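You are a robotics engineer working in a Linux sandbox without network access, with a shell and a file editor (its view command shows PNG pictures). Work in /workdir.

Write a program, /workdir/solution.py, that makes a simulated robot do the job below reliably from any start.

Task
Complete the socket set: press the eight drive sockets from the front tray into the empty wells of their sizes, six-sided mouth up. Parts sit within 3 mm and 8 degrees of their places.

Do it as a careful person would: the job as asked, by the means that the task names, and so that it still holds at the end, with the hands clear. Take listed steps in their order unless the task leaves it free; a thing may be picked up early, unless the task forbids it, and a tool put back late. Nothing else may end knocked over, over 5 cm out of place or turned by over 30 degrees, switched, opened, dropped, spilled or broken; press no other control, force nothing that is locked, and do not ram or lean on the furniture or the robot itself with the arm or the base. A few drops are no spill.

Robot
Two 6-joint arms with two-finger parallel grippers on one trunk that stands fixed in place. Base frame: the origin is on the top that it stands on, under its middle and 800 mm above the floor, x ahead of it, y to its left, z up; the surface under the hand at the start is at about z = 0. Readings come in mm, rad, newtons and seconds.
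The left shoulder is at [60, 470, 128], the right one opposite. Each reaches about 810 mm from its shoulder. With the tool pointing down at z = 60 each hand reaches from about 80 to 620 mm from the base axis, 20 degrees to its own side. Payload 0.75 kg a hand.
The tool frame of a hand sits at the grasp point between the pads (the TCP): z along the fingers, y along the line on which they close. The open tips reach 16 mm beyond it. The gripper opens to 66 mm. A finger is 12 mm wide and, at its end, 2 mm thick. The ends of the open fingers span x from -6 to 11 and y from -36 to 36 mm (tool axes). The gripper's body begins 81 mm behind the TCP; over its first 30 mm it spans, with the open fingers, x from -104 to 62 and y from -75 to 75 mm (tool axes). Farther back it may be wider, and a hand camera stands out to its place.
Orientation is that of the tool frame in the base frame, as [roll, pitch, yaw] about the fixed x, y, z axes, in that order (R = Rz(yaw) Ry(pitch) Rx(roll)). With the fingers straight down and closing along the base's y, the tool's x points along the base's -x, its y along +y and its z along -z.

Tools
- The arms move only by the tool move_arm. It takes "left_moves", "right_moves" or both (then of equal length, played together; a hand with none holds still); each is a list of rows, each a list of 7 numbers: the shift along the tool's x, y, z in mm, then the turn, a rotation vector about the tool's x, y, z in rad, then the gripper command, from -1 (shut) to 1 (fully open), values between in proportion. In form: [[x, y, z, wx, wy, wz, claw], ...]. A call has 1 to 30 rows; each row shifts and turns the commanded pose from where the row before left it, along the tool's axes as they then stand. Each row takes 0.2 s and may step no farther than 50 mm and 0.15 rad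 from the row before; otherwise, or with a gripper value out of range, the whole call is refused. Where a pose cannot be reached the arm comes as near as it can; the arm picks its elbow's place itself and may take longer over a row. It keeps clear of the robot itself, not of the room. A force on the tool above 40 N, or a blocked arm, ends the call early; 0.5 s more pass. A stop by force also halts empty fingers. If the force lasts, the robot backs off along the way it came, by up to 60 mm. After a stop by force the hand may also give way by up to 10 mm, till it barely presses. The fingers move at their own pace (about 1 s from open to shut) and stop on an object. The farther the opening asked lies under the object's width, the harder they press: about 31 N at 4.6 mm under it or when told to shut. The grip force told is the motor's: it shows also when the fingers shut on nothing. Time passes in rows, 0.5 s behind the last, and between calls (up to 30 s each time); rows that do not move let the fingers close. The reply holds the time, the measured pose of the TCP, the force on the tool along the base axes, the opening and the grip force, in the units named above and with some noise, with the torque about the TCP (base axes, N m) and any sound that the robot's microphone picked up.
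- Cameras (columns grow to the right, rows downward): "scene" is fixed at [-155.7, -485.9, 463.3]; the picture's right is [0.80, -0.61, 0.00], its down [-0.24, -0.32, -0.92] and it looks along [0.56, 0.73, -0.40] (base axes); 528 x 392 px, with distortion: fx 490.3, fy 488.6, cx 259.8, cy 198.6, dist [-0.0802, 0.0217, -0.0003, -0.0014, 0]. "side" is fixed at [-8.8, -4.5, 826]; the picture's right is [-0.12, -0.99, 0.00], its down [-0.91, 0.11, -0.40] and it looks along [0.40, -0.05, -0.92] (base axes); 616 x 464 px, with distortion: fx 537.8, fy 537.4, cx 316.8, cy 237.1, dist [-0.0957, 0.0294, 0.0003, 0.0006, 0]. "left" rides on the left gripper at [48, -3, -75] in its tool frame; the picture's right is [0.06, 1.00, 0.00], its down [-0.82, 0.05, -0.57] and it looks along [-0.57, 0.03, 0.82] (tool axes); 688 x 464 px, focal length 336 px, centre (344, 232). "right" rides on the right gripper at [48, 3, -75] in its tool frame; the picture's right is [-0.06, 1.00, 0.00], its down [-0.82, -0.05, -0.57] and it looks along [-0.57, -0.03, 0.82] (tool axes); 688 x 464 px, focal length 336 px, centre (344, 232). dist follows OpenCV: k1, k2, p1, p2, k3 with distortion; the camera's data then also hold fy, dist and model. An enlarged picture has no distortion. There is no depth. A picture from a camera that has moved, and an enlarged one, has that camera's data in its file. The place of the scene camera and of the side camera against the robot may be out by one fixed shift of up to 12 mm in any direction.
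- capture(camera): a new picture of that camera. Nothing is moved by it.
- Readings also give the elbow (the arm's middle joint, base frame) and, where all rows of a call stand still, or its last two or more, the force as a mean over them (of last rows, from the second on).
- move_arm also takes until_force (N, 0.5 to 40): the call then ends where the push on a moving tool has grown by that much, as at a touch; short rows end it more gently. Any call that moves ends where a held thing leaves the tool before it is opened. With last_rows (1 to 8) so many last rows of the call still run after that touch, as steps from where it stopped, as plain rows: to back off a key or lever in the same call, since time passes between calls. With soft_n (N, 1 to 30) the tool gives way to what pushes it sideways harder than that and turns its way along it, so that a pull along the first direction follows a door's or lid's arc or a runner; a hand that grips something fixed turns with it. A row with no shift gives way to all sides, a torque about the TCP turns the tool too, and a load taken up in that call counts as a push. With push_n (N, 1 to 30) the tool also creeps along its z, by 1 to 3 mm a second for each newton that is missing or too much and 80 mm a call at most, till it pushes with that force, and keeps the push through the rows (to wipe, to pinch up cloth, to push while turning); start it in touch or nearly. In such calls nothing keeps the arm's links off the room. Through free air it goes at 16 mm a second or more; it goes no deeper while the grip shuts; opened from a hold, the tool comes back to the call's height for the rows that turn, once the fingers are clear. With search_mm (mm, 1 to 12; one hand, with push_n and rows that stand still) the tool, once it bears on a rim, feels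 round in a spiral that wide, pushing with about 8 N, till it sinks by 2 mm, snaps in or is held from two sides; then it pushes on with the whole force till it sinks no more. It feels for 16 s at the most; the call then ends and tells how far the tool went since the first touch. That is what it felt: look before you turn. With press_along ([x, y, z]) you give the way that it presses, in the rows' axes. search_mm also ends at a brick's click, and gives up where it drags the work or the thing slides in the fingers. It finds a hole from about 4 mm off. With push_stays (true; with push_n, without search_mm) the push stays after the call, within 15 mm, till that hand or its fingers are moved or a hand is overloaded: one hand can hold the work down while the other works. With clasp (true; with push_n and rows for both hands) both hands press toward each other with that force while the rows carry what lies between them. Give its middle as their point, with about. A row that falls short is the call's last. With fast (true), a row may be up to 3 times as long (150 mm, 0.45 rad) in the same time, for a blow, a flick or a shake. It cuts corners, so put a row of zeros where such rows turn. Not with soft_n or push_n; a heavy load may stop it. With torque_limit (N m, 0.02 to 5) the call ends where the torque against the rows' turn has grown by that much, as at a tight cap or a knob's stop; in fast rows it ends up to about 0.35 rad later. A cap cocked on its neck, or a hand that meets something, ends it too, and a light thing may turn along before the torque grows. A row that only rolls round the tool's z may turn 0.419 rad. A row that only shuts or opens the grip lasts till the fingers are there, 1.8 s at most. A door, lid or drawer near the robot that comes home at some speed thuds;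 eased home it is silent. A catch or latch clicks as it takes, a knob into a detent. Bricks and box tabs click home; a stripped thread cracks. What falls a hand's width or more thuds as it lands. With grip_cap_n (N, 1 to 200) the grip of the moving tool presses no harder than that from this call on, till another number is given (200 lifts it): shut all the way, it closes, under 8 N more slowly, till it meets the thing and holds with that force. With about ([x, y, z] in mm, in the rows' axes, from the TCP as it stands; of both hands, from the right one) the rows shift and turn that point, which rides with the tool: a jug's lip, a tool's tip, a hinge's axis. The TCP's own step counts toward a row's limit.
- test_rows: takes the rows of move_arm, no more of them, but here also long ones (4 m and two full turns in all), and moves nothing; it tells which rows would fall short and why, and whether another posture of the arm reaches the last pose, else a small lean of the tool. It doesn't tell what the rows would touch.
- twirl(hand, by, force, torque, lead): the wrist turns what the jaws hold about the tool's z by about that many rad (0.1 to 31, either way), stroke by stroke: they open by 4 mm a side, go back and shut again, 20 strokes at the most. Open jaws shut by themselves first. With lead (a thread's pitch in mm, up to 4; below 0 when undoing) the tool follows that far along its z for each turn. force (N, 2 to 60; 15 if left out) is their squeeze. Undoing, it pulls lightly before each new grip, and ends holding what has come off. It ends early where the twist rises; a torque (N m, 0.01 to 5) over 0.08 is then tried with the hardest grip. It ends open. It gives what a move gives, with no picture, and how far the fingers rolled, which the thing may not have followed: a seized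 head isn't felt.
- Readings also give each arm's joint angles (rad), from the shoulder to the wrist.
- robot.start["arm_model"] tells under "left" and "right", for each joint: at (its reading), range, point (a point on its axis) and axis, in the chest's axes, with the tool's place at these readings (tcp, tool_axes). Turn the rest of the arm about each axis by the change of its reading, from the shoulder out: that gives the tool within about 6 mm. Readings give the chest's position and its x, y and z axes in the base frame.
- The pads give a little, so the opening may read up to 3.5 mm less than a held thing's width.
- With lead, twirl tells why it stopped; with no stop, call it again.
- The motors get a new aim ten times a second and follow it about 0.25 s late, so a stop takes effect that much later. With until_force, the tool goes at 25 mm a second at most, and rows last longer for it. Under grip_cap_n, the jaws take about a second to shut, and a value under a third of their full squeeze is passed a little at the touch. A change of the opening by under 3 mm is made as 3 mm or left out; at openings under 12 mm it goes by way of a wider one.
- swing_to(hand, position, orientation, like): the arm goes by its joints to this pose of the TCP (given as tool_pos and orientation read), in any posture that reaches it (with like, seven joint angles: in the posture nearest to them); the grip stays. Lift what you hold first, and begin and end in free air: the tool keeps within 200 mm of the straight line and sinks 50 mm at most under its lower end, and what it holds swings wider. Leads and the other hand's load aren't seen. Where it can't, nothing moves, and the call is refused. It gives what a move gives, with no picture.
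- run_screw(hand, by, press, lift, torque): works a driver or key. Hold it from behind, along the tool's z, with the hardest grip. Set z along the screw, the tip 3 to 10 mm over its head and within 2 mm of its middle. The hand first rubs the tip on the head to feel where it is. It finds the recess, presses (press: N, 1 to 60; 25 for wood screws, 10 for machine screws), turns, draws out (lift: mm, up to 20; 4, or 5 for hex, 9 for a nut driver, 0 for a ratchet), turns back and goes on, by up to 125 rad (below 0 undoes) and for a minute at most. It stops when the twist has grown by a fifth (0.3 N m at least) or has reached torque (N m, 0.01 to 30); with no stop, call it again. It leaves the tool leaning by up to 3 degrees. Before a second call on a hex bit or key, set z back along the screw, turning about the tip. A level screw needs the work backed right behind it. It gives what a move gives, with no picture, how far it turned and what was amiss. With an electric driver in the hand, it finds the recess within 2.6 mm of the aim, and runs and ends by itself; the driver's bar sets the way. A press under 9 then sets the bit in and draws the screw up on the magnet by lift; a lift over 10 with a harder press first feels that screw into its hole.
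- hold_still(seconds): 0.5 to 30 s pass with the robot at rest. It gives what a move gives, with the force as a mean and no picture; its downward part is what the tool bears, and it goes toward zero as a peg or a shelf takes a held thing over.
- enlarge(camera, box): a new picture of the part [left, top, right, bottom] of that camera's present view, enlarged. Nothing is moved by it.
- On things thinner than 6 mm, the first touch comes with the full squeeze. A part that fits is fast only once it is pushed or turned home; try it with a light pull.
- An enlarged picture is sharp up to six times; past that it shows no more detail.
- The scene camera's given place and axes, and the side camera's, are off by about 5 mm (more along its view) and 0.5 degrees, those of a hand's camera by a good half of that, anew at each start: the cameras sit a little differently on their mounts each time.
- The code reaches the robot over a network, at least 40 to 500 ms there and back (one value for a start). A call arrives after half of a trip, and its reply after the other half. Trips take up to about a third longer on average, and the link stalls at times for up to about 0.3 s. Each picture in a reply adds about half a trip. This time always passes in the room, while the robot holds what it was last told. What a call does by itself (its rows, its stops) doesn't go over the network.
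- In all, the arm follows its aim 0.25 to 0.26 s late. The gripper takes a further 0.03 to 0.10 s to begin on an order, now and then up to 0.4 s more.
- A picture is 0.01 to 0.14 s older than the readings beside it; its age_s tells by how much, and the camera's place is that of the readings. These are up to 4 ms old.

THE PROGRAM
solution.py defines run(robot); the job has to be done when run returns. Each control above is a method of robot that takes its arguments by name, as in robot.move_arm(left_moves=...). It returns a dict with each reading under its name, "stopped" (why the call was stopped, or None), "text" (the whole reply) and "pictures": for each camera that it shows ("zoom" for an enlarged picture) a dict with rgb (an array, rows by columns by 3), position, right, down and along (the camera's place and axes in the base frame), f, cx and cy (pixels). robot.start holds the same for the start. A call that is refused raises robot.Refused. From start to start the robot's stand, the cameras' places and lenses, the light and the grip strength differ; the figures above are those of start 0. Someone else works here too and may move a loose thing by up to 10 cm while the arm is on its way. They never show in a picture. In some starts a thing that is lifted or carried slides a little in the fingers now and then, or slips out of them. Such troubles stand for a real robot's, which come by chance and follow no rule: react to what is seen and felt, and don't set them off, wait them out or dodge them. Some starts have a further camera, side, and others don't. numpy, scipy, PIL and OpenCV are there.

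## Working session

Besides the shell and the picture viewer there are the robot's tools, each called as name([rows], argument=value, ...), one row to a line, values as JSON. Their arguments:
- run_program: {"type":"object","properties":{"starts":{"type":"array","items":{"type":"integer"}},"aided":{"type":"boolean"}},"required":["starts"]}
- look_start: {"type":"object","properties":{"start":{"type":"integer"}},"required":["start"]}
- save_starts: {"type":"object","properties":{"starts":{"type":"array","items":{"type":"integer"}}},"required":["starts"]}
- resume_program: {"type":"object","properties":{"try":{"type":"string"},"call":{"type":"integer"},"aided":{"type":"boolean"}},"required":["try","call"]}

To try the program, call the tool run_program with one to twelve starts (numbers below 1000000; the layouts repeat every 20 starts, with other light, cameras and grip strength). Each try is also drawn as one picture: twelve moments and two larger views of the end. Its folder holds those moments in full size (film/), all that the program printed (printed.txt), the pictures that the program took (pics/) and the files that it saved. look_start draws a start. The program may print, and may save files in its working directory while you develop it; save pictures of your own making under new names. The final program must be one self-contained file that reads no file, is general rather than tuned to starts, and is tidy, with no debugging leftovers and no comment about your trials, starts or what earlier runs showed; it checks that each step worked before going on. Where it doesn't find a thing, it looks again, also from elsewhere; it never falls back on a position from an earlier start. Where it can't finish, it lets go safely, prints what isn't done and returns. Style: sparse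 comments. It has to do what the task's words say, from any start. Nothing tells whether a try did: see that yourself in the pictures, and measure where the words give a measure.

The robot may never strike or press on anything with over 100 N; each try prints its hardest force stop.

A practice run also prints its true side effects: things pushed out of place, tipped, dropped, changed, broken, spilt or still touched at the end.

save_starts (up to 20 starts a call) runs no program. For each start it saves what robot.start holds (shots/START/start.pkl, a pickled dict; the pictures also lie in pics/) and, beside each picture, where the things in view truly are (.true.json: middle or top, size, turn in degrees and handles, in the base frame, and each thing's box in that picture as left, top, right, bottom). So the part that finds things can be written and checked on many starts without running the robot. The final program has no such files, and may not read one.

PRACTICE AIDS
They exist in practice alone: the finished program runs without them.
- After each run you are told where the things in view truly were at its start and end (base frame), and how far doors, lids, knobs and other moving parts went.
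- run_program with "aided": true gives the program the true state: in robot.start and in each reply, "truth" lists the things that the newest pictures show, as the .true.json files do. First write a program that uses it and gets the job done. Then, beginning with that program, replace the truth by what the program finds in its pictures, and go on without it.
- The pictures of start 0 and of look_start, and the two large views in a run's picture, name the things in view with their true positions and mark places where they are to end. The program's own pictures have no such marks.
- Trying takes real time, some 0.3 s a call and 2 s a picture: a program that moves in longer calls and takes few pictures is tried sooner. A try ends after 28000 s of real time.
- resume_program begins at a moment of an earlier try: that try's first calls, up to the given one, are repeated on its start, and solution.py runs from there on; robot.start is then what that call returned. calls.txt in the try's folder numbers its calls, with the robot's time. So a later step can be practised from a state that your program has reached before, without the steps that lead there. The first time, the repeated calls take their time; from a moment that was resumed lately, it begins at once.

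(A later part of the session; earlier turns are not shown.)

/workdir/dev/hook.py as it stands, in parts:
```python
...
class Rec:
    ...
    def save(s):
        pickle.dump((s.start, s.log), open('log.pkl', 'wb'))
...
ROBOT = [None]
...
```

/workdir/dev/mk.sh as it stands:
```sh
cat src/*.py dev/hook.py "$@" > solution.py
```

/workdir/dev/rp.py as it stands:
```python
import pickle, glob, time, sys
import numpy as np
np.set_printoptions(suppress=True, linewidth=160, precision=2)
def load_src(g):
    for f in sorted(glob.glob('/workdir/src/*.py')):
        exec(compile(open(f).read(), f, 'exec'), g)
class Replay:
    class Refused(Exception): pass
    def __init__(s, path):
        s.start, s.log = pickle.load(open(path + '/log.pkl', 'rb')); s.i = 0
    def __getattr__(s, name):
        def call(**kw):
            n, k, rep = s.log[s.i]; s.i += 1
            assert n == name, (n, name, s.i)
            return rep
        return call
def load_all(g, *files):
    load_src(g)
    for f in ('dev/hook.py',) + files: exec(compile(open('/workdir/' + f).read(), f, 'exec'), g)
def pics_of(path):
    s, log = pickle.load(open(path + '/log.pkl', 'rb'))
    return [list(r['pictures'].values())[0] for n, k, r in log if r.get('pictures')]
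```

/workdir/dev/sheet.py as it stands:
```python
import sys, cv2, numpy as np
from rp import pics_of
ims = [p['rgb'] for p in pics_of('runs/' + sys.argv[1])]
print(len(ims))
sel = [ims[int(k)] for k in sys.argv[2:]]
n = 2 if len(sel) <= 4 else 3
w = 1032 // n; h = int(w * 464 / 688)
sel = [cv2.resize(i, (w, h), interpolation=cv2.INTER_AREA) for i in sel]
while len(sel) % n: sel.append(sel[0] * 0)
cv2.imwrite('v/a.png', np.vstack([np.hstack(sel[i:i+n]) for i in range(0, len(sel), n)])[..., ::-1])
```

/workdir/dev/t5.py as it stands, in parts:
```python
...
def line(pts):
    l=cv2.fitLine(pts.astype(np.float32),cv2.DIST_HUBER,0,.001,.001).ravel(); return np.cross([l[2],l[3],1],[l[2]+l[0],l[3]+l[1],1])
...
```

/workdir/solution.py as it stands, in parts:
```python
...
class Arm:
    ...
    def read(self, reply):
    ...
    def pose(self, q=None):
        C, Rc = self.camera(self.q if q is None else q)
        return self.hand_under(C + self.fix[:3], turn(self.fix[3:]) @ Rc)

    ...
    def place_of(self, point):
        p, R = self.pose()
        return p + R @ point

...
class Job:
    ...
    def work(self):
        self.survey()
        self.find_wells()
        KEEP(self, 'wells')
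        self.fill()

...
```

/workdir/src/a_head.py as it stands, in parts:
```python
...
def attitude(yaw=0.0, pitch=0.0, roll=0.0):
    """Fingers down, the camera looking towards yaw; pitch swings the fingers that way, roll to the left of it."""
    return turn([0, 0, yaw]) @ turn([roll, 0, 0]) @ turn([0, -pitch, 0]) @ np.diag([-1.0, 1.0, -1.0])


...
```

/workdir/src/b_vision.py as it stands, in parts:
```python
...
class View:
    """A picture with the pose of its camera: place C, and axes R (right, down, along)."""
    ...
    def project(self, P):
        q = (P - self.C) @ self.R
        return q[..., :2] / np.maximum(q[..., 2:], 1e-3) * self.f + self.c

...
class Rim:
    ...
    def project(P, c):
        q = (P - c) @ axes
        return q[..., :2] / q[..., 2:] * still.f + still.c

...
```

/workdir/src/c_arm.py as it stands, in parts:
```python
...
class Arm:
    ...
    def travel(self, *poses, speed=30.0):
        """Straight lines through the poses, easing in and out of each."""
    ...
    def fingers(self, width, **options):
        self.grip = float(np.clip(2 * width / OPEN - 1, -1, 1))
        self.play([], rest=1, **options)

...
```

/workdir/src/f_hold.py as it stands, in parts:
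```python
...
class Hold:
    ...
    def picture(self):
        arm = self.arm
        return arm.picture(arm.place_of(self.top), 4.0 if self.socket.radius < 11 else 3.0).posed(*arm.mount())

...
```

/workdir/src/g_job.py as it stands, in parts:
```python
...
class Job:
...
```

```bash
cd /workdir; for s in 1 2; do echo == $s; grep -v '^      z\|^socket\|^kept\|^well\|shown\|calibrate' runs/023_start$s/trace.txt | cut -c1-170 | sed 's/np.float64//g' | grep -v '^    at\|held'; done
```

```text
== 1
lens [ 43.47  -2.82 -74.92] [ 48.29  -3.14 -74.95]
lens [ 54.3    3.4  -80.98] [ 47.02   2.1  -75.72]
case 35 [ 1.   -0.01] [(-267.4534111524082), (169.32498226290795)] 460.7798625123328 213.16355149619372
PICK the socket of 14 x 27 mm left lean 5 [279.05 -71.69  34.55] call 71
  TRY 0 foot [-0.2  0.6 -6.6] tip z 37.3 tilt 5.3 ([437.0, 166.0, 34.0], 5, 17.0) call 102
  SEAT level 38.3 (array([0.42, 0.12, 0.  ]), 'mid 6.20 6.13 oval 0.008 cover 0.88') ([438.0, 167.0, 25.0], 0, 17.0)
PICK the socket of 25 x 30 mm left lean 15 [ 261.07 -114.79   37.62] call 115
  TRY 0 foot [ 0.9 -3.3 -0.3] tip z 43.6 tilt 8.5 ([457.0, 45.0, 42.0], 6, 27.0) call 145
PICK the socket of 22 x 30 mm right lean 0 [260.54 -28.36  37.81] call 174
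  TRY 0 foot [ 0.3  0.5 -6.2] tip z 40.1 tilt 5.1 ([458.0, -107.0, 35.0], 5, 24.0) call 204
  SEAT level 38.9 (array([0.97, 0.38, 0.  ]), 'mid 10.43 10.42 oval 0.008 cover 0.77') ([460.0, -106.0, 23.0], 0, 24.0)
PICK the socket of 14 x 25 mm right lean 0 [279.48  14.66  32.79] call 218
  TRY 0 foot [-0.2 -0.8 -5.6] tip z 34.4 tilt 5.4 ([275.0, -268.0, 34.0], 5, 14.0) call 249
  SEAT level 38.4 (array([ 0.78, -0.  ,  0.  ]), 'mid 6.36 6.34 oval 0.004 cover 0.92') ([275.0, -268.0, 26.0], 0, 14.0)
PICK the socket of 28 x 30 mm right lean 10 [261.52  57.72  37.58] call 262
  TRY 0 foot [ 0.6  1.5 -5.5] tip z 38.9 tilt 5.3 ([456.0, -21.0, 37.0], 5, 30.0) call 291
  SEAT level 39.1 (array([1.35, 0.25, 0.  ]), 'mid 12.82 13.28 oval 0.022 cover 0.60') ([458.0, -20.0, 23.0], 0, 30.0)
PICK the socket of 18 x 27 mm right lean 0 [ 260.95 -200.44   34.72] call 307
PICK the socket of 19 x 27 mm left lean 0 [279.39 100.26  34.58] call 336
  TRY 0 foot [ 0.4  0.4 -6.9] tip z 35.5 tilt 5.3 ([460.0, 125.0, 33.0], 5, 21.0) call 368
  SEAT level 38.8 (array([0.35, 0.05, 0.  ]), 'mid 8.84 8.89 oval 0.005 cover 0.77') ([461.0, 125.0, 25.0], 0, 21.0)
PICK the socket of 11 x 25 mm right lean 0 [ 271.17 -166.34   32.65] call 383
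TROUBLE the socket of 12 x 25 mm was put back for a new grasp call 413
PICK the socket of 25 x 30 mm left lean 5 [271.6  -76.92  37.81] call 430
  TRY 0 foot [ 0.6  0.8 -7. ] tip z 36.5 tilt 5.1 ([457.0, 47.0, 35.0], 5, 27.0) call 461
  SEAT level 38.7 (array([ 1.2 , -0.22,  0.  ]), 'mid 11.23 11.59 oval 0.024 cover 0.48') ([459.0, 47.0, 23.0], 0, 27.0)
PICK the socket of 11 x 25 mm left lean 0 [273.67 -25.3   32.84] call 476
  TRY 0 foot [-0.4  0.5 -5.9] tip z 34.2 tilt 5.4 ([228.0, 169.0, 34.0], 6, 12.0) call 509
  SEAT level 38.4 (array([0.23, 0.37, 0.  ]), 'mid 5.18 5.09 oval 0.010 cover 0.94') ([228.0, 170.0, 26.0], 0, 12.0)
== 2
lens [ 55.85  -0.97 -79.81] [ 48.12  -2.52 -74.42]
lens [ 49.56   3.74 -73.23] [ 48.07   1.69 -75.65]
case 35 [ 1.   -0.01] [(-212.7894004211253), (223.0569296689491)] 458.1050003111695 210.90752701574067
PICK the socket of 20 x 27 mm left lean 0 [277.44 152.35  34.71] call 71
  TRY 0 foot [ 1.4  0.1 -5.1] tip z 38.3 tilt 4.8 ([460.0, 175.0, 36.0], 5, 21.0) call 104
  SEAT level 38.8 (array([ 0.92, -0.48,  0.  ]), 'mid 8.95 8.83 oval 0.010 cover 0.88') ([462.0, 174.0, 25.0], 0, 21.0)
PICK the socket of 14 x 27 mm left lean 0 [276.28 -19.44  34.68] call 118
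  TRY 0 foot [-0.3  0.5 -5.2] tip z 37.1 tilt 5.3 ([437.0, 216.0, 36.0], 5, 17.0) call 149
  SEAT level 38.7 (array([ 0.24, -0.03,  0.  ]), 'mid 6.20 6.08 oval 0.006 cover 0.81') ([438.0, 217.0, 25.0], 0, 17.0)
PICK the socket of 25 x 30 mm left lean 2 [258.3 -62.4  37.6] call 162
PICK the socket of 14 x 25 mm right lean 3 [277.14  66.56  32.84] call 190
  TRY 0 foot [ 0.8 -0.1 -6.1] tip z 36.0 tilt 4.8 ([275.0, -217.0, 34.0], 5, 14.0) call 221
  SEAT level 38.7 (array([ 0.02, -0.52,  0.  ]), 'mid 6.40 6.29 oval 0.015 cover 0.73') ([275.0, -218.0, 26.0], 0, 14.0)
PICK the socket of 23 x 30 mm right lean 3 [258.13  23.62  37.82] call 233
  TRY 0 foot [ 1.9  0.9 -5. ] tip z 39.9 tilt 6.0 ([458.0, -57.0, 37.0], 6, 24.0) call 265
  SEAT level 38.8 (array([-0.09,  0.22,  0.  ]), 'mid 10.19 10.38 oval 0.005 cover 0.88') ([459.0, -56.0, 23.0], 0, 24.0)
PICK the socket of 18 x 27 mm right lean 0 [ 258.19 -148.61   34.47] call 279
  TRY 0 foot [ 2.3  1.1 -5.1] tip z 38.2 tilt 6.0 ([462.0, -152.0, 35.0], 5, 19.0) call 313
  SEAT level 36.9 (array([ 0.98, -0.65,  0.  ]), 'mid 8.12 8.14 oval 0.002 cover 0.83') ([463.0, -152.0, 25.0], 0, 19.0)
PICK the socket of 28 x 30 mm left lean 9 [259.32 109.56  37.69] call 327
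TROUBLE the socket of 28 x 30 mm was put back for a new grasp call 361
PICK the socket of 12 x 25 mm left lean 15 [ 271.08 -118.15   32.76] call 378
  TRY 0 foot [ 0.9 -0.1 -5. ] tip z 36.8 tilt 6.9 ([227.0, 219.0, 35.0], 6, 12.0) call 410
  SEAT level 37.7 (array([ 0.71, -0.48,  0.  ]), 'mid 5.19 5.12 oval 0.016 cover 0.90') ([229.0, 220.0, 26.0], 0, 12.0)
PICK the socket of 29 x 30 mm left lean 9 [270.6    2.06  37.71] call 423
TROUBLE the socket of 28 x 30 mm was put back for a new grasp call 457
PICK the socket of 28 x 30 mm left lean 9 [270.46   0.13  37.67] call 474
  TRY 0 foot [ 1.8 -0.3 -5. ] tip z 41.0 tilt 6.2 ([456.0, 30.0, 37.0], 5, 30.0) call 504
  SEAT level 39.3 (array([ 0.55, -0.59,  0.  ]), 'mid 13.20 13.25 oval 0.008 cover 0.88') ([458.0, 29.0, 23.0], 0, 30.0)
```

View /workdir/runs/023_start1/film.png

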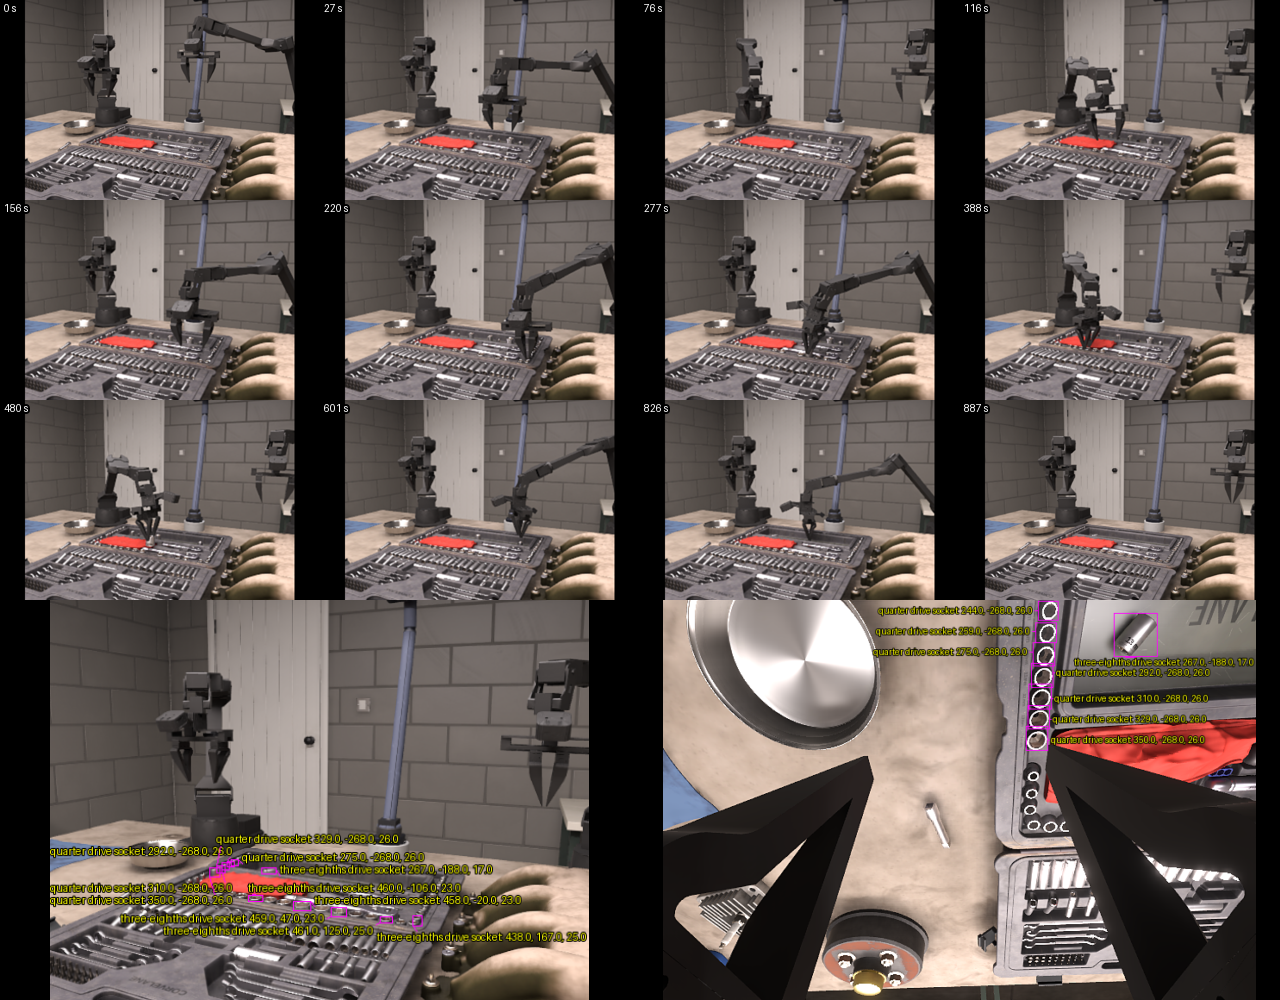

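```bash
cd /workdir && f() { sed 's/np.float64//g; s/array//g' runs/023_start$1/trace.txt | awk -v a="$2" -v n="$3" 'index($0,a){c=n} c>0{print; c--}' | cut -c1-150; }; echo; f 1 "call 115" 48 | grep -v '^socket' | tail -32; echo; f 1 "call 307" 12; echo; f 1 "call 383" 22 | grep -v '      z'; echo; f 2 "call 162" 12; echo; f 2 "call 327" 30 | grep -v '      z'; grep -n "left the tool" -B2 runs/023_start[12]/calls.txt | cut -c1-260
```

```text
      z 47.8 off [-0.2 -0.3] rub 1.8 [-1.8  0.7  0.5] [ -2.   7.  -1. -10.  -2.  -0.]
   held [ 1.03 -0.11  3.36] 14.5 score 0.55 unswung 0.55 24.1
   shown 5 fix [ 0.05 -0.01 -0.02] ([457.0, 46.0, 62.0], 6, 27.0) [458.5   46.96  62.9 ]
      z 42.6 off [-0.5  0.8] rub 1.6 [-4.4  3.1  0. ] [-2.  5. -1. -8. -6. -1.]
      z 40.3 off [-0.7  0.9] rub 1.5 [-4.6  4.2  0.2] [ -2.   4.   0.  -7. -10.  -0.]
      z 36.7 off [-0.4  0.8] rub 1.5 [-5.2  4.3 -1.1] [ -2.   3.   1.  -7. -12.   0.]
      z 35.0 off [ 1.4 -0.2] rub 1.5 [-1.4  0.5  1.1] [-1.  6.  0. -5. -6.  1.]
      z 30.9 off [-0.8  0.1] rub 1.5 [-4.   3.9 -1.1] [ -2.   2.   0.  -8. -10.   1.]
      z 29.0 off [-0.8  0.4] rub 1.5 [-6.   5.  -0.4] [ -1.   1.   1.  -9. -12.   1.]
      z 27.9 off [-0.4  0.2] rub 1.5 [-5.2  4.6 -0.7] [ -1.   1.   2.  -9. -13.   2.]
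      z 27.6 off [ 0.2 -0.3] rub 1.5 [-5.8  4.8 -0.2] [ -1.   3.   2.  -9. -11.   2.]
      z 27.9 off [ 0.4 -0.5] rub 1.5 [-6.3  6.2  0.8] [ -0.   6.   3. -11. -12.   3.]
      z 27.9 off [ 0.6 -1.2] rub 1.5 [-2.2  2.4  4.3] [ -0.   8.   4. -13. -10.   3.]
    at [ 1.2 -1.2 27.9] 4.3 1.47476
      z 27.8 off [ 0.  -2.3] rub 1.5 [-1.6  0.6  6.7] [ -3.   7.   9. -15. -13.  -0.]
    at [ 0.6 -2.3 27.8] 6.7 1.47476
    at [ 0.6 -1.5 27.1] 6.2 1.47476
    at [ 0.9 -0.5 26.4] 5.8 1.47476
   held [ 1.78 -0.11  3.06] 7.8 score 0.53 unswung 0.48 24.1
  TRY 0 foot [ 0.9 -3.3 -0.3] tip z 43.6 tilt 8.5 ([457.0, 45.0, 42.0], 6, 27.0) call 145
      z 30.4 off [ 1.5 -1.3] rub 1.5 [ 7.  -7.3 -1.4] [ -2. -21.   1.  -6.  -2.  -1.]
      z 39.4 off [ 0.8 -1. ] rub 1.5 [ 4.2 -5.4 -1.7] [ -2. -25.  -1.  -6.   1.  -1.]
      z 49.7 off [-0.2  0.5] rub 1.5 [ 2.9 -2.3 -2.7] [ -2. -27.  -2.  -5.  -3.  -1.]
      z 58.3 off [-0.1  0.8] rub 1.5 [ 0.8 -1.3 -3.1] [ -1. -27.   1.  -4.  -8.  -0.]
      z 57.5 off [-1.9  0.3] rub 1.1 [-5.8  6.  -1.9] [  2.   4.  -5.  -9. -10.   1.]
      z 53.6 off [-0.7 -0.8] rub 1.0 [-6.3  5.3 -0.7] [  2.   5.  -4. -12.  -8.   1.]
      z 47.8 off [ 1.  -0.4] rub 0.8 [-4.6  5.9 -1. ] [  2.  -0.   3.  -8. -10.   1.]
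   held [ 2.   -0.11  4.69] 7.8 score 0.27 unswung 0.27 24.1
   held [ 2.   -0.11  4.69] 7.8 score 0.73 unswung 0.73 24.1
TROUBLE a move was stopped: stopped in row 3 (left hand): the held thing left the tool; the commanded pose is now the measured one call 157
kept trouble157 at call 157
PICK the socket of 22 x 30 mm right lean 0 [260.54 -28.36  37.81] call 174

PICK the socket of 18 x 27 mm right lean 0 [ 260.95 -200.44   34.72] call 307
      z 65.8 off [ 0.6 -0.6] rub 0.9 [-1.3 -1.2  0.9] [ 3.  8.  2. 14. -2. -1.]
      z 56.3 off [0.2 0.2] rub 1.2 [-0.4 -1.4  1.2] [ 2.  7.  2. 14.  0. -2.]
      z 48.4 off [1.1 1.2] rub 1.2 [0.7 0.2 0.7] [ 2.  9.  2. 16.  6. -2.]
      z 43.0 off [0.3 0. ] rub 1.3 [ 0.6 -0.9  1.3] [ 2. 11.  1. 16.  4. -2.]
      z 39.8 off [-0.9 -1.3] rub 1.3 [-0.2 -1.8  0.7] [ 1. 11. -0. 17. -2. -2.]
      z 36.2 off [-0.2 -0.6] rub 1.3 [-0.4 -2.3  2. ] [ 2.  9.  1. 17. -2. -2.]
      z 34.5 off [-0.1 -0.2] rub 1.3 [-1.1 -1.1  1.5] [ 1. 10. -0. 18. -1. -2.]
   calibrate [ 2.79 -0.    5.44] [ 1.99 -0.4   5.44] (([ 1.96, -0.21,  5.44]), (8.942743711348513), (8.853035050298246), (0.5208333333333334), (0.0132
TROUBLE a move was stopped: stopped in row 10 (right hand): the held thing left the tool; the commanded pose is now the measured one call 319
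kept trouble319 at call 319
socket [271.57 -76.92  37.89] 24.7 30.3 6 [459.26  46.57   0.  ] cost 1.2

PICK the socket of 11 x 25 mm right lean 0 [ 271.17 -166.34   32.65] call 383
   calibrate [ 1.8  -0.    4.99] [ 0.6  -0.4   4.98] (([ 1.05, -0.38,  4.98]), (5.79115425746248), (5.674616707564651), (0.5833333333333334), (0.02780
   held [ 1.05 -0.38  4.53] -0.5 score 0.83 unswung 0.83 10.9

PICK the socket of 25 x 30 mm left lean 2 [258.3 -62.4  37.6] call 162
      z 63.6 off [1.9 0.3] rub 2.1 [-1.5  5.5  0. ] [ 6.  0.  5. 10. -7. -6.]
      z 55.1 off [-0.2  0.3] rub 1.9 [-3.5  8.7  0.1] [  5.   1.   5.   8. -10.  -6.]
      z 45.5 off [-0.4 -0.3] rub 1.8 [-1.7  5.2  1.2] [ 4.  0.  5.  9. -8. -5.]
      z 42.9 off [-0.4  0.2] rub 1.8 [-2.9 10.4 -0.4] [  5.  -4.  13.   8. -18.  -3.]
      z 41.7 off [ 0.1 -1.2] rub 1.8 [-2.4  4.   0.9] [  5.  -1.  15.   7. -15.  -4.]
      z 38.0 off [ 0.2 -0.7] rub 1.8 [-1.6  5.1  0.4] [  4.  -2.  13.   7. -11.  -3.]
   calibrate [2.85 0.   3.24] [2.85 0.4  3.24] (([2.97, 0.74, 3.23]), (12.473021656863223), (12.514334942298175), (0.6979166666666666), (0.00717662511
TROUBLE a move was stopped: stopped in row 6 (left hand): the held thing left the tool; the commanded pose is now the measured one call 173
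kept trouble173 at call 173
socket [277.14  66.56  32.84] 14.2 25.2 6 [ 273.1 -216.6    0. ] cost 3.3
socket [258.13  23.62  37.82] 22.5 30.2 6 [457.36 -54.86   0.  ] cost 0.2

PICK the socket of 28 x 30 mm left lean 9 [259.32 109.56  37.69] call 327
   calibrate [2.01 0.   3.91] [2.01 0.8  3.91] (([1.95, 0.68, 3.92]), (13.970708387496325), (14.188729106271092), (0.78125), (0.0005357442583285448))
   held [2.27 0.68 3.43] 5.4 score 0.20 unswung 0.19 27.5
   held [2.51 0.68 7.48] 8.9 score 0.77 unswung 0.77 27.5
TROUBLE the socket of 28 x 30 mm was put back for a new grasp call 361
kept trouble361 at call 361
socket [270.6    2.06  37.71] 28.5 30.1 6 [455.42  31.22   0.  ] cost 1.4
socket [ 271.08 -118.15   32.76] 11.8 25.2 4 [226.44 221.3    0.  ] cost 1.2
```

```bash
cd /workdir && for s in 3 4; do echo == $s; grep -v '^      z\|^socket\|^kept\|^well\|shown\|calibrate' runs/023_start$s/trace.txt | cut -c1-150 | sed 's/np.float64//g; s/array//g' | grep -v '^    at' | grep -v 'SEAT' | awk '/held/{h=h $0 "\n"; next} /TROUBLE/{printf "%s", h} {h=""; print}'; done
```

```text
== 3
lens [ 45.82  -2.06 -72.48] [ 47.94  -2.06 -74.8 ]
lens [ 49.98   4.35 -76.95] [ 48.95   2.52 -75.54]
case 35 [ 1.   -0.01] [(-214.55062838969482), (221.9163777706583)] 511.6715890974358 264.1948424910553
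PICK the socket of 25 x 30 mm left lean 7 [311.77 -62.87  37.85] call 71
  TRY 0 foot [ 1.3 -1.1 -6. ] tip z 40.0 tilt 5.6 ([507.0, 98.0, 36.0], 6, 27.0) call 97
PICK the socket of 12 x 25 mm left lean 21 [ 322.14 -114.54   32.78] call 114
  TRY 0 foot [ 5.1  0.2 -0.8] tip z 37.0 tilt 17.5 ([278.0, 219.0, 35.0], 6, 12.0) call 145
  TRY 1 foot [ 0.   0.4 -5.2] tip z 36.3 tilt 15.3 ([281.0, 219.0, 34.0], 17, 12.0) call 167
  TRY 2 foot [ 1.6  0.  -5.2] tip z 36.4 tilt 5.7 ([279.0, 219.0, 34.0], 6, 12.0) call 193
PICK the socket of 28 x 30 mm left lean 19 [313.02 108.98  37.82] call 205
  TRY 0 foot [ 0.6  0.3 -5. ] tip z 41.4 tilt 4.3 ([506.0, 31.0, 37.0], 5, 30.0) call 233
PICK the socket of 14 x 27 mm left lean 0 [329.81 -19.91  34.82] call 252
  TRY 0 foot [-0.   0.9 -6.7] tip z 37.1 tilt 5.8 ([487.0, 217.0, 34.0], 6, 17.0) call 282
PICK the socket of 19 x 27 mm left lean 0 [331.13 151.95  34.61] call 295
  TRY 0 foot [1.1 1.6 3.3] tip z 45.5 tilt 5.5 ([510.0, 177.0, 44.0], 7, 21.0) call 324
  TRY 1 foot [ 1.   0.3 -2.3] tip z 39.0 tilt 11.1 ([510.0, 174.0, 39.0], 12, 21.0) call 349
  TRY 2 foot [ 1.5 -1.7 -4.9] tip z 36.3 tilt 4.2 ([510.0, 175.0, 36.0], 4, 21.0) call 376
PICK the socket of 14 x 25 mm right lean 10 [330.88  66.01  32.87] call 390
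  TRY 0 foot [ 0.1 -0.  -5.2] tip z 34.5 tilt 5.3 ([325.0, -217.0, 35.0], 6, 14.0) call 422
PICK the socket of 18 x 27 mm right lean 0 [ 311.71 -148.99   34.74] call 434
  TRY 0 foot [ 1.4 -1.3 -5.5] tip z 37.5 tilt 4.6 ([511.0, -152.0, 35.0], 5, 19.0) call 466
PICK the socket of 22 x 30 mm right lean 14 [311.88  23.13  37.76] call 482
   held [0.77 0.06 4.47] 11.7 score 0.25 unswung 0.24 21.6
   held [0.73 0.06 4.78] 12.8 score 0.63 unswung 0.63 21.6
TROUBLE the socket of 22 x 30 mm was put back for a new grasp call 513
PICK the socket of 22 x 30 mm right lean 14 [324.31   3.05  37.49] call 530
   held [0.31 0.01 3.47] 18.9 score 0.21 unswung 0.20 21.6
   held [0.73 0.01 2.56] 13.4 score 0.61 unswung 0.61 21.6
TROUBLE the socket of 23 x 30 mm was put back for a new grasp call 565
PICK the socket of 23 x 30 mm right lean 14 [323.55   2.69  37.7 ] call 582
   held [2.32 0.05 3.88] 15.8 score 0.26 unswung 0.23 21.6
   held [2.33 0.05 2.94] 13.6 score 0.61 unswung 0.61 21.6
TROUBLE the socket of 22 x 30 mm was put back for a new grasp call 616
PICK the socket of 23 x 30 mm right lean 14 [324.03   3.22  37.68] call 633
   held [-0.04  0.09  3.  ] 17.9 score 0.25 unswung 0.24 21.6
   held [0.28 0.09 2.13] 13.5 score 0.62 unswung 0.62 21.6
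TROUBLE the socket of 23 x 30 mm was put back for a new grasp call 666
== 4
lens [ 47.1   -2.04 -73.04] [ 48.18  -3.48 -74.76]
lens [ 51.24   4.34 -75.93] [ 46.95   2.32 -75.57]
case 35 [ 1. -0.] [(-265.94309160077523), (171.53585690728673)] 470.74881473813684 222.63551574162528
PICK the socket of 14 x 27 mm left lean 5 [287.44 -70.07  34.69] call 71
  TRY 0 foot [ 0.2  0.4 -5.3] tip z 37.5 tilt 4.9 ([438.0, 167.0, 36.0], 5, 17.0) call 104
PICK the socket of 19 x 27 mm left lean 0 [287.7  101.87  34.67] call 117
  TRY 0 foot [ 0.5  0.5 -8.3] tip z 36.1 tilt 5.0 ([460.0, 125.0, 33.0], 5, 21.0) call 150
PICK the socket of 11 x 25 mm right lean 0 [ 280.3  -164.81   32.59] call 165
   held [2.28 0.13 7.29] 0.2 score 0.84 unswung 0.84 10.8
TROUBLE the socket of 11 x 25 mm was put back for a new grasp call 194
PICK the socket of 25 x 30 mm left lean 15 [ 269.86 -112.69   37.78] call 211
  TRY 0 foot [ 0.4  1.7 -5. ] tip z 38.4 tilt 7.3 ([458.0, 46.0, 38.0], 7, 27.0) call 243
PICK the socket of 22 x 30 mm right lean 0 [269.53 -26.71  37.7 ] call 259
  TRY 0 foot [ 0.4  0.7 -5.8] tip z 40.1 tilt 4.9 ([458.0, -107.0, 36.0], 5, 24.0) call 292
PICK the socket of 14 x 25 mm right lean 0 [288.28  16.27  32.72] call 307
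  TRY 0 foot [-0.4 -0.6 -5.1] tip z 36.9 tilt 5.3 ([292.0, -268.0, 26.0], 0, 16.0) call 339
PICK the socket of 18 x 27 mm right lean 0 [ 270.32 -198.79   34.53] call 352
  TRY 0 foot [ 0.1  1.7 -3.7] tip z 39.4 tilt 5.3 ([462.0, -202.0, 37.0], 5, 19.0) call 383
PICK the socket of 28 x 30 mm right lean 12 [270.17  59.1   37.65] call 396
  TRY 0 foot [ 0.2  2.2 -5. ] tip z 40.4 tilt 7.1 ([457.0, -21.0, 37.0], 6, 30.0) call 426
PICK the socket of 11 x 25 mm right lean 0 [ 282.76 -158.19   32.67] call 441
   held [1.5  0.16 5.53] 0.3 score 0.90 unswung 0.90 10.8
TROUBLE the socket of 11 x 25 mm was put back for a new grasp call 469
PICK the socket of 11 x 25 mm left lean 0 [282.18 -49.72  32.82] call 486
  TRY 0 foot [ 1.7  0.4 -4. ] tip z 37.2 tilt 7.4 ([244.0, 170.0, 26.0], 0, 13.0) call 517
```

```bash
cd /workdir && cat > dev/w2.py <<'EOF'
import sys, pickle, numpy as np
np.set_printoptions(suppress=True, linewidth=200, precision=1)
s, log = pickle.load(open('runs/%s/log.pkl' % sys.argv[1], 'rb'))
for i, (n, k, r) in enumerate(log):
    if r.get('stopped'):
        for j in range(i - 4, min(i + 3, len(log))):
            n, k, r = log[j]
            side = 'left' if 'left_moves' in k or k.get('camera') == 'left' else 'right'
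            rows = k.get(side + '_moves', [])
            print(j + 1, n, side, len(rows), 'clock', r.get('clock'), r.get(side + '_tool_pos'), r.get(side + '_grip_width'), r.get(side + '_finger_force'), r.get('stopped'), [l for l in r['text'].split('\n') if 'sound' in l or 'thud' in l])
        print(log[i][2]['text'][:1500] if len(sys.argv) > 2 else '')
EOF
python dev/w2.py 023_start1 | cut -c1-200; python dev/w2.py 023_start2 x | cut -c1-200
```

```text
153 move_arm left 3 clock 294.7 [455.5, 46.0, 80.8] 24.1 33.4 None []
154 enlarge left 0 clock None None None None None []
155 move_arm left 15 clock 298.9 [272.5, -74.6, 96.5] 24.1 32.9 None []
156 enlarge left 0 clock None None None None None []
157 move_arm left 3 clock 301.0 [270.3, -74.3, 90.1] 0.0 26.1 stopped in row 3 (left hand): the held thing left the tool; the commanded pose is now the measured one []
158 move_arm left 17 clock 306.1 [203.5, 78.6, 108.6] 65.3 0.1 None []
159 capture left 0 clock None None None None None []

315 move_arm right 3 clock 540.4 [260.4, -199.8, 43.2] 31.7 0.1 None []
316 move_arm right 3 clock 541.7 [260.4, -199.5, 41.6] 31.7 0.0 None []
317 move_arm right 1 clock 542.8 [260.1, -199.3, 41.3] 17.2 32.7 None []
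318 enlarge right 0 clock None None None None None []
319 move_arm right 16 clock 546.3 [343.9, -202.4, 91.5] 0.0 25.8 stopped in row 10 (right hand): the held thing left the tool; the commanded pose is now the measured one []
320 move_arm right 16 clock 551.2 [200.0, -181.4, 111.2] 66.0 0.1 None []
321 capture right 0 clock None None None None None []

169 move_arm left 3 clock 320.2 [260.7, -66.8, 45.8] 38.9 0.1 None []
170 move_arm left 3 clock 321.6 [260.8, -66.5, 42.1] 38.9 0.2 None []
171 move_arm left 1 clock 323.0 [260.0, -66.2, 40.4] 24.2 32.8 None []
172 enlarge left 0 clock None None None None None []
173 move_arm left 18 clock 325.9 [269.0, -59.1, 83.0] 0.0 25.3 stopped in row 6 (left hand): the held thing left the tool; the commanded pose is now the measured one []
174 move_arm left 17 clock 330.3 [197.0, 131.2, 105.9] 66.0 0.0 None []
175 capture left 0 clock None None None None None []
clock: 325.9
left_tool_pos: [269.0, -59.1, 83.0]
left_orientation: [-3.093, 0.012, 1.991]
left_wrist_force: [-3.7, 8.2, -2.2]
left_moment: [-0.05, -0.04, -0.05]
left_grip_width: 0.0
left_finger_force: 25.3
left_joint angles: [1.178, 0.86, 0.0, 0.696, 0.049, 1.573, 0.028]
left_elbow: [162.1, 223.9, 277.9]
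right_tool_pos: [289.7, -345.1, 220.2]
right_orientation: [-3.116, 0.03, -3.108]
right_wrist_force: [0.0, 0.3, -0.4]
right_moment: [-0.04, -0.01, -0.05]
right_grip_width: 66.0
right_finger_force: 0.0
right_joint angles: [0.525, -0.332, 0.0, 1.939, -0.037, 1.518, 0.494]
right_elbow: [23.8, -491.0, 430.9]
left joints allow a turn about the tool's z of: [2.967, -2.967]
chest position: [-0.1, -0.0, 127.9]
chest axes: [[1.0, 0.0, 0.0], [0.0, 1.0, 0.0], [0.0, 0.0, 1.0]]
stopped in row 6 (left hand): the held thing left the tool; the commanded pose is now the measured one
```

```bash
cd /workdir && cat > dev/x1.py <<'EOF'
def run(robot):
    robot = ROBOT[0] = Rec(robot)
    job = Job(robot)
    L, R = job.arms
    L.travel((np.array([330., 150, 150]), attitude()))
    R.travel((np.array([330., -130, 260]), attitude(np.pi / 2, 0.7)))
    R.picture()
    L.travel((np.array([330., 150, 150]), attitude(np.pi / 2)))
    R.picture()
    L.fingers(20)
    R.picture()
    L.travel((np.array([330., 150, 150]), attitude(-0.8)))
    R.picture()
    robot.save()
EOF
sh dev/mk.sh dev/x1.py
```

```text
(no output)
```

run_program(starts=[1], aided=true)

```text
start 1: the program ran to its end; ended at 21 s after 9 calls; force stops 0; side effects: none; picture: runs/024_start1/film.png
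truly, at the start (base frame, mm): three-eighths drive socket middle [261.0, 58.0, 23.0], turned -90.0 degrees; three-eighths drive socket middle [260.0, -114.0, 23.0], turned -90.0 degrees; three-eighths drive socket middle [260.0, -28.0, 23.0], turned 83.0 degrees; three-eighths drive socket middle [279.0, 101.0, 21.0], turned 83.0 degrees; three-eighths drive socket middle [260.0, -200.0, 21.0], turned 78.0 degrees; three-eighths drive socket middle [278.0, -71.0, 21.0], turned 87.0 degrees; quarter drive socket middle [279.0, 15.0, 20.0], turned 80.0 degrees; quarter drive socket middle [270.0, -166.0, 20.0], turned -9.0 degrees; three-eighths drive socket middle [390.0, -268.0, 25.0], turned 120.0 degrees; three-eighths drive socket middle [412.0, -268.0, 25.0], turned -112.0 degrees; quarter drive socket middle [350.0, -268.0, 26.0], turned 6.0 degrees; three-eighths drive socket middle [434.0, -268.0, 25.0], turned 141.0 degrees; quarter drive socket middle [329.0, -268.0, 26.0], turned -115.0 degrees; three-eighths drive socket middle [457.0, -262.0, 25.0], turned -101.0 degrees; quarter drive socket middle [310.0, -268.0, 26.0], turned 87.0 degrees; three-eighths drive socket middle [461.0, -242.0, 25.0], turned 43.0 degrees
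truly, at the end (base frame, mm): three-eighths drive socket middle [261.0, 58.0, 23.0], turned -90.0 degrees; three-eighths drive socket middle [260.0, -114.0, 23.0], turned -90.0 degrees; three-eighths drive socket middle [260.0, -28.0, 23.0], turned 83.0 degrees; three-eighths drive socket middle [279.0, 101.0, 21.0], turned 83.0 degrees; three-eighths drive socket middle [260.0, -200.0, 21.0], turned 78.0 degrees; three-eighths drive socket middle [278.0, -71.0, 21.0], turned 87.0 degrees; quarter drive socket middle [279.0, 15.0, 20.0], turned 80.0 degrees; quarter drive socket middle [270.0, -166.0, 20.0], turned -9.0 degrees; small ratchet release button middle [352.0, 113.0, 36.0], slid to -0.0 (shut 0.0, open 2.0); quarter drive socket middle [329.0, 170.0, 26.0], turned -42.0 degrees; small ratchet reversing lever middle [351.0, 94.0, 36.0], turned to -24.0 degrees (shut -24.0, open 24.0); quarter drive socket middle [351.0, 168.0, 26.0], turned 150.0 degrees; quarter drive socket middle [310.0, 170.0, 26.0], turned 89.0 degrees; quarter drive socket middle [291.0, 170.0, 26.0], turned 88.0 degrees; three-eighths drive socket middle [378.0, 169.0, 25.0], turned -111.0 degrees; quarter drive socket middle [274.0, 170.0, 26.0], turned 90.0 degrees
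truly, parts that move: small ratchet release button slides from 0 (shut) to 2 (open) mm: -0 at the start, -0 to -0 on the way, -0 at the end; small ratchet reversing lever turns from -24 (shut) to 24 (open) degrees: -24 at the start, -24 to -24 on the way, -24 at the end
```

```bash
cd /workdir && python dev/sheet.py 024_start1 0 1 2 3
```

```text
4
```

View /workdir/v/a.png

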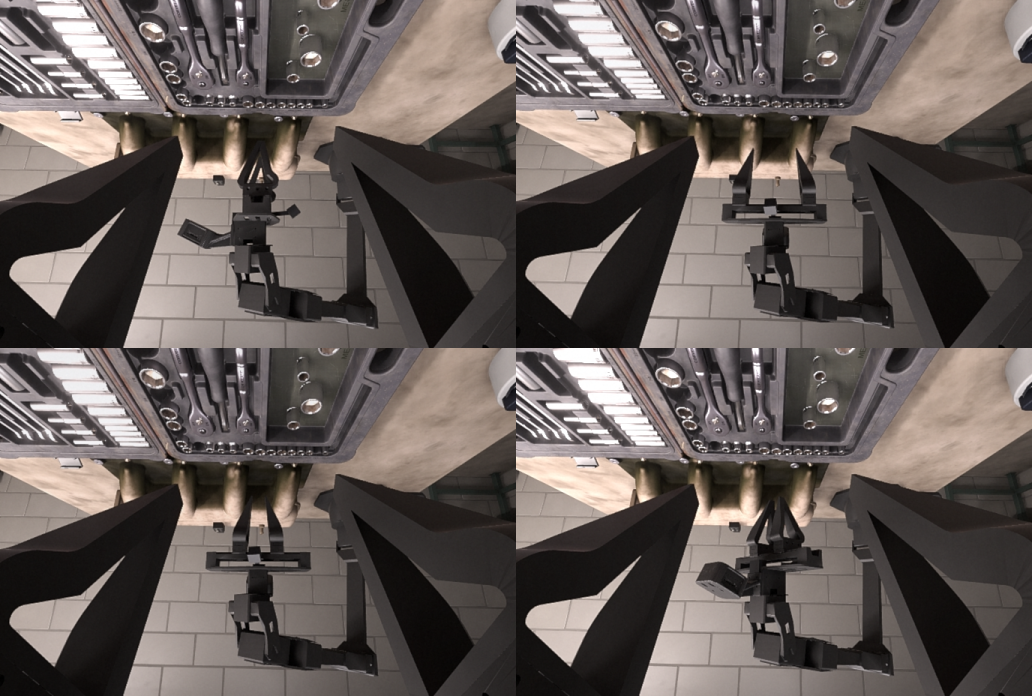

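```bash
cd /workdir && cat > dev/w3.py <<'EOF'
from rp import *
import cv2
g = globals(); load_all(g)
s, log = pickle.load(open('runs/024_start1/log.pkl', 'rb'))
caps = [i for i, (n, k, r) in enumerate(log) if n == 'capture']
i = caps[0]
view = View(log[i][2]['pictures']['right']); rgb = log[i][2]['pictures']['right']['rgb']
r = log[i - 1][2]
p = np.array(r['left_tool_pos']); R = Rotation.from_euler('xyz', r['left_orientation']).as_matrix()
sc = 3
xs = np.arange(-130, 90, 1 / sc); zs = np.arange(-230, 40, 1 / sc)
X, Z = np.meshgrid(xs, zs)
P = p + X[..., None] * R[:, 0] + Z[..., None] * R[:, 2]
uv = view.project(P).astype(np.float32)
im = cv2.remap(rgb, uv[..., 0], uv[..., 1], cv2.INTER_CUBIC)
im = (255 * (im / 255.) ** 0.6).astype(np.uint8)
for x in range(-120, 90, 20):
    cv2.line(im, (int((x + 130) * sc), 0), (int((x + 130) * sc), 8), (255, 0, 0)); cv2.putText(im, str(x), (int((x + 130) * sc) - 10, 20), 0, 0.35, (255, 0, 0))
    for z in range(-220, 40, 20):
        cv2.circle(im, (int((x + 130) * sc), int((z + 230) * sc)), 1, (255, 255, 0), -1)
for z in range(-220, 40, 20):
    cv2.putText(im, str(z), (0, int((z + 230) * sc)), 0, 0.35, (255, 0, 0))
cv2.imwrite('v/b.png', im[..., ::-1])
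EOF
python dev/w3.py
```

```text
(no output)
```

View /workdir/v/b.png

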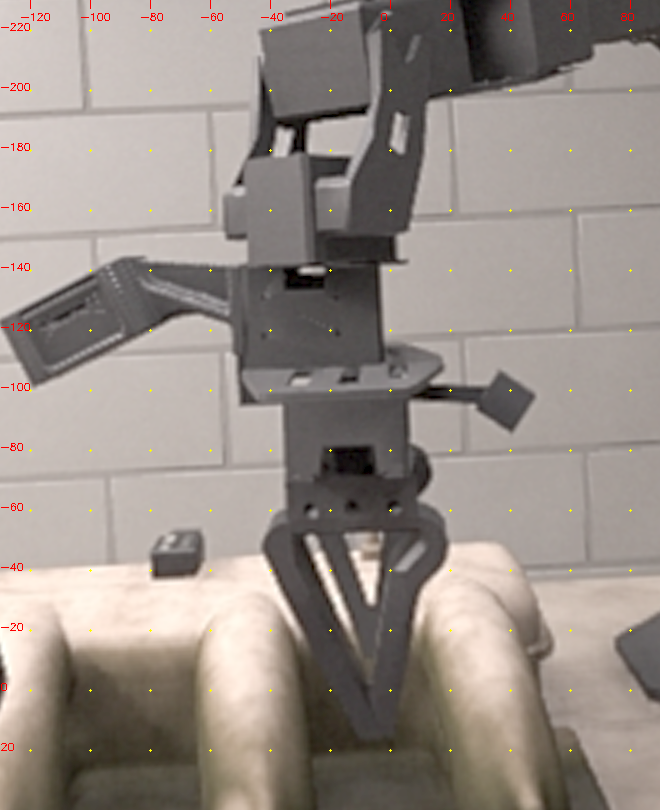

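```bash
cd /workdir && cat > dev/cs.py <<'EOF'
"""sheet of pictures by run:call (1-based call number, nearest picture at or before)"""
import sys, cv2, pickle, numpy as np
logs = {}; sel = []
for a in sys.argv[1:]:
    run, c = a.split(':')
    if run not in logs: logs[run] = pickle.load(open('runs/%s/log.pkl' % run, 'rb'))[1]
    i = int(c) - 1
    while not logs[run][i][2].get('pictures'): i -= 1
    im = list(logs[run][i][2]['pictures'].values())[0]['rgb'].copy()
    cv2.putText(im, '%s:%d' % (run, i + 1), (5, 25), 0, 0.8, (255, 255, 0), 2)
    sel.append(im)
n = 1 if len(sel) == 1 else 2 if len(sel) <= 4 else 3
w = 1032 // max(n, 1) if n > 1 else 900; h = int(w * 464 / 688)
sel = [cv2.resize(i, (w, h), interpolation=cv2.INTER_AREA) for i in sel]
while len(sel) % n: sel.append(sel[0] * 0)
cv2.imwrite('v/a.png', np.vstack([np.hstack(sel[i:i+n]) for i in range(0, len(sel), n)])[..., ::-1])
EOF
grep -n enlarge runs/023_start3/calls.txt | awk -F: '$1>480 && $1<515' | cut -c1-60;  grep -n enlarge runs/023_start2/calls.txt | awk -F: '$1>327 && $1<362' | cut -c1-60; python dev/cs.py 023_start3:495 023_start3:502 023_start3:507 023_start2:342 023_start2:349 023_start2:353 023_start1:145 023_start1:154 023_start1:156
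```

```text
482:482 796.8 s enlarge
491:491 810.1 s enlarge
496:496 818.5 s enlarge
498:498 822.6 s enlarge
338:338 612.7 s enlarge
343:343 621.6 s enlarge
345:345 625.8 s enlarge
```

View /workdir/v/a.png

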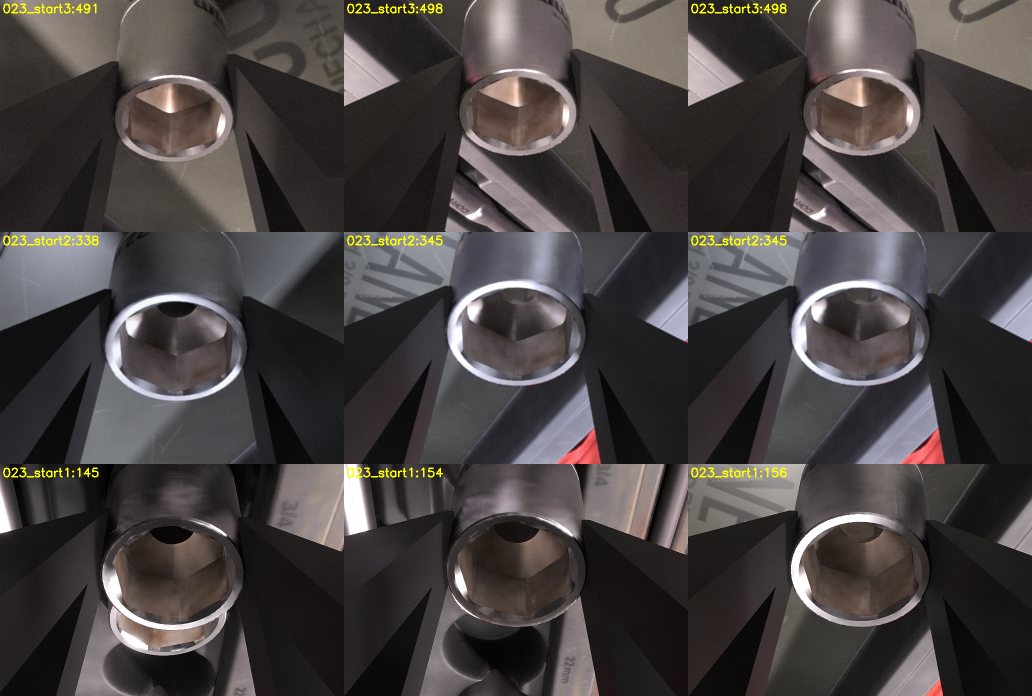

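```bash
cd /workdir && python dev/cs.py 023_start3:496 023_start2:343 023_start1:154 023_start3:548
```

```text
(no output)
```

View /workdir/v/a.png

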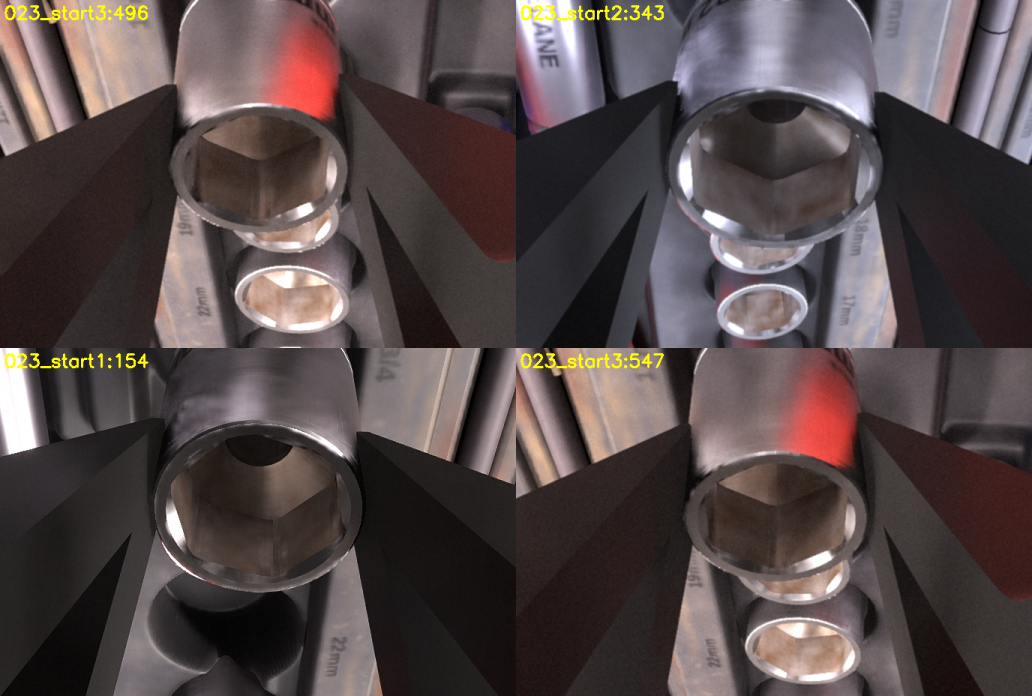

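```bash
cd /workdir && cat > dev/w4.py <<'EOF'
"""replays runs with their own solution.py and dumps the in-hand pictures"""
import sys, os
from rp import *
out = []
for run in sys.argv[2:]:
    g = {}
    exec(compile(open('runs/%s/solution.py' % run).read(), 'sol', 'exec'), g)
    g['VERBOSE'][0] = False; g['KEEP'] = lambda *a: None
    rp = Replay('runs/' + run); robot = g['ROBOT'][0] = g['Rec'](rp)
    Hold = g['Hold']; op = Hold.picture; om = Hold.measure; oc = Hold.calibrate
    def pic(self):
        self.last = op(self); return self.last
    def wrap(f, kind):
        def h(self):
            before = (self.top.copy(), self.axis.copy(), self.socket.radius)
            ok = f(self); v = self.last
            out.append(dict(run=run, call=rp.i, kind=kind, rgb=list(rp.log[rp.i - 1][2]['pictures'].values())[0]['rgb'], f=v.f, c=v.c, C=v.C, R=v.R, before=before, after=(self.top.copy(), self.axis.copy(), self.socket.radius), ok=ok,
                            length=self.socket.length, well=self.socket.well.radius, mid=self.socket.mark.mid, pose=self.arm.pose(), truth=g['TRUTH'](self.arm.place_of((self.top + self.foot) / 2))))
            return ok
        return h
    Hold.picture, Hold.measure, Hold.calibrate = pic, wrap(om, 'm'), wrap(oc, 'c')
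    t = time.time()
    try: g['Job'](robot).work()
    except Exception as e: print('ended', repr(e))
    print(run, rp.i, len(rp.log), time.time() - t)
pickle.dump(out, open(sys.argv[1], 'wb'))
print(len(out))
EOF
time python dev/w4.py dev/h1.pkl 023_start1 023_start2 023_start3 023_start4 2>&1 | grep -v "socket of\|stopped"
```

```text
filled 7 of 8
023_start1 524 524 94.53556680679321
filled 7 of 8
023_start2 519 519 87.67980360984802
filled 7 of 8
023_start3 685 685 162.78526377677917
filled 8 of 8
023_start4 533 533 96.51849579811096
126
real	7m23.122s
user	9m48.353s
sys	0m8.399s
```

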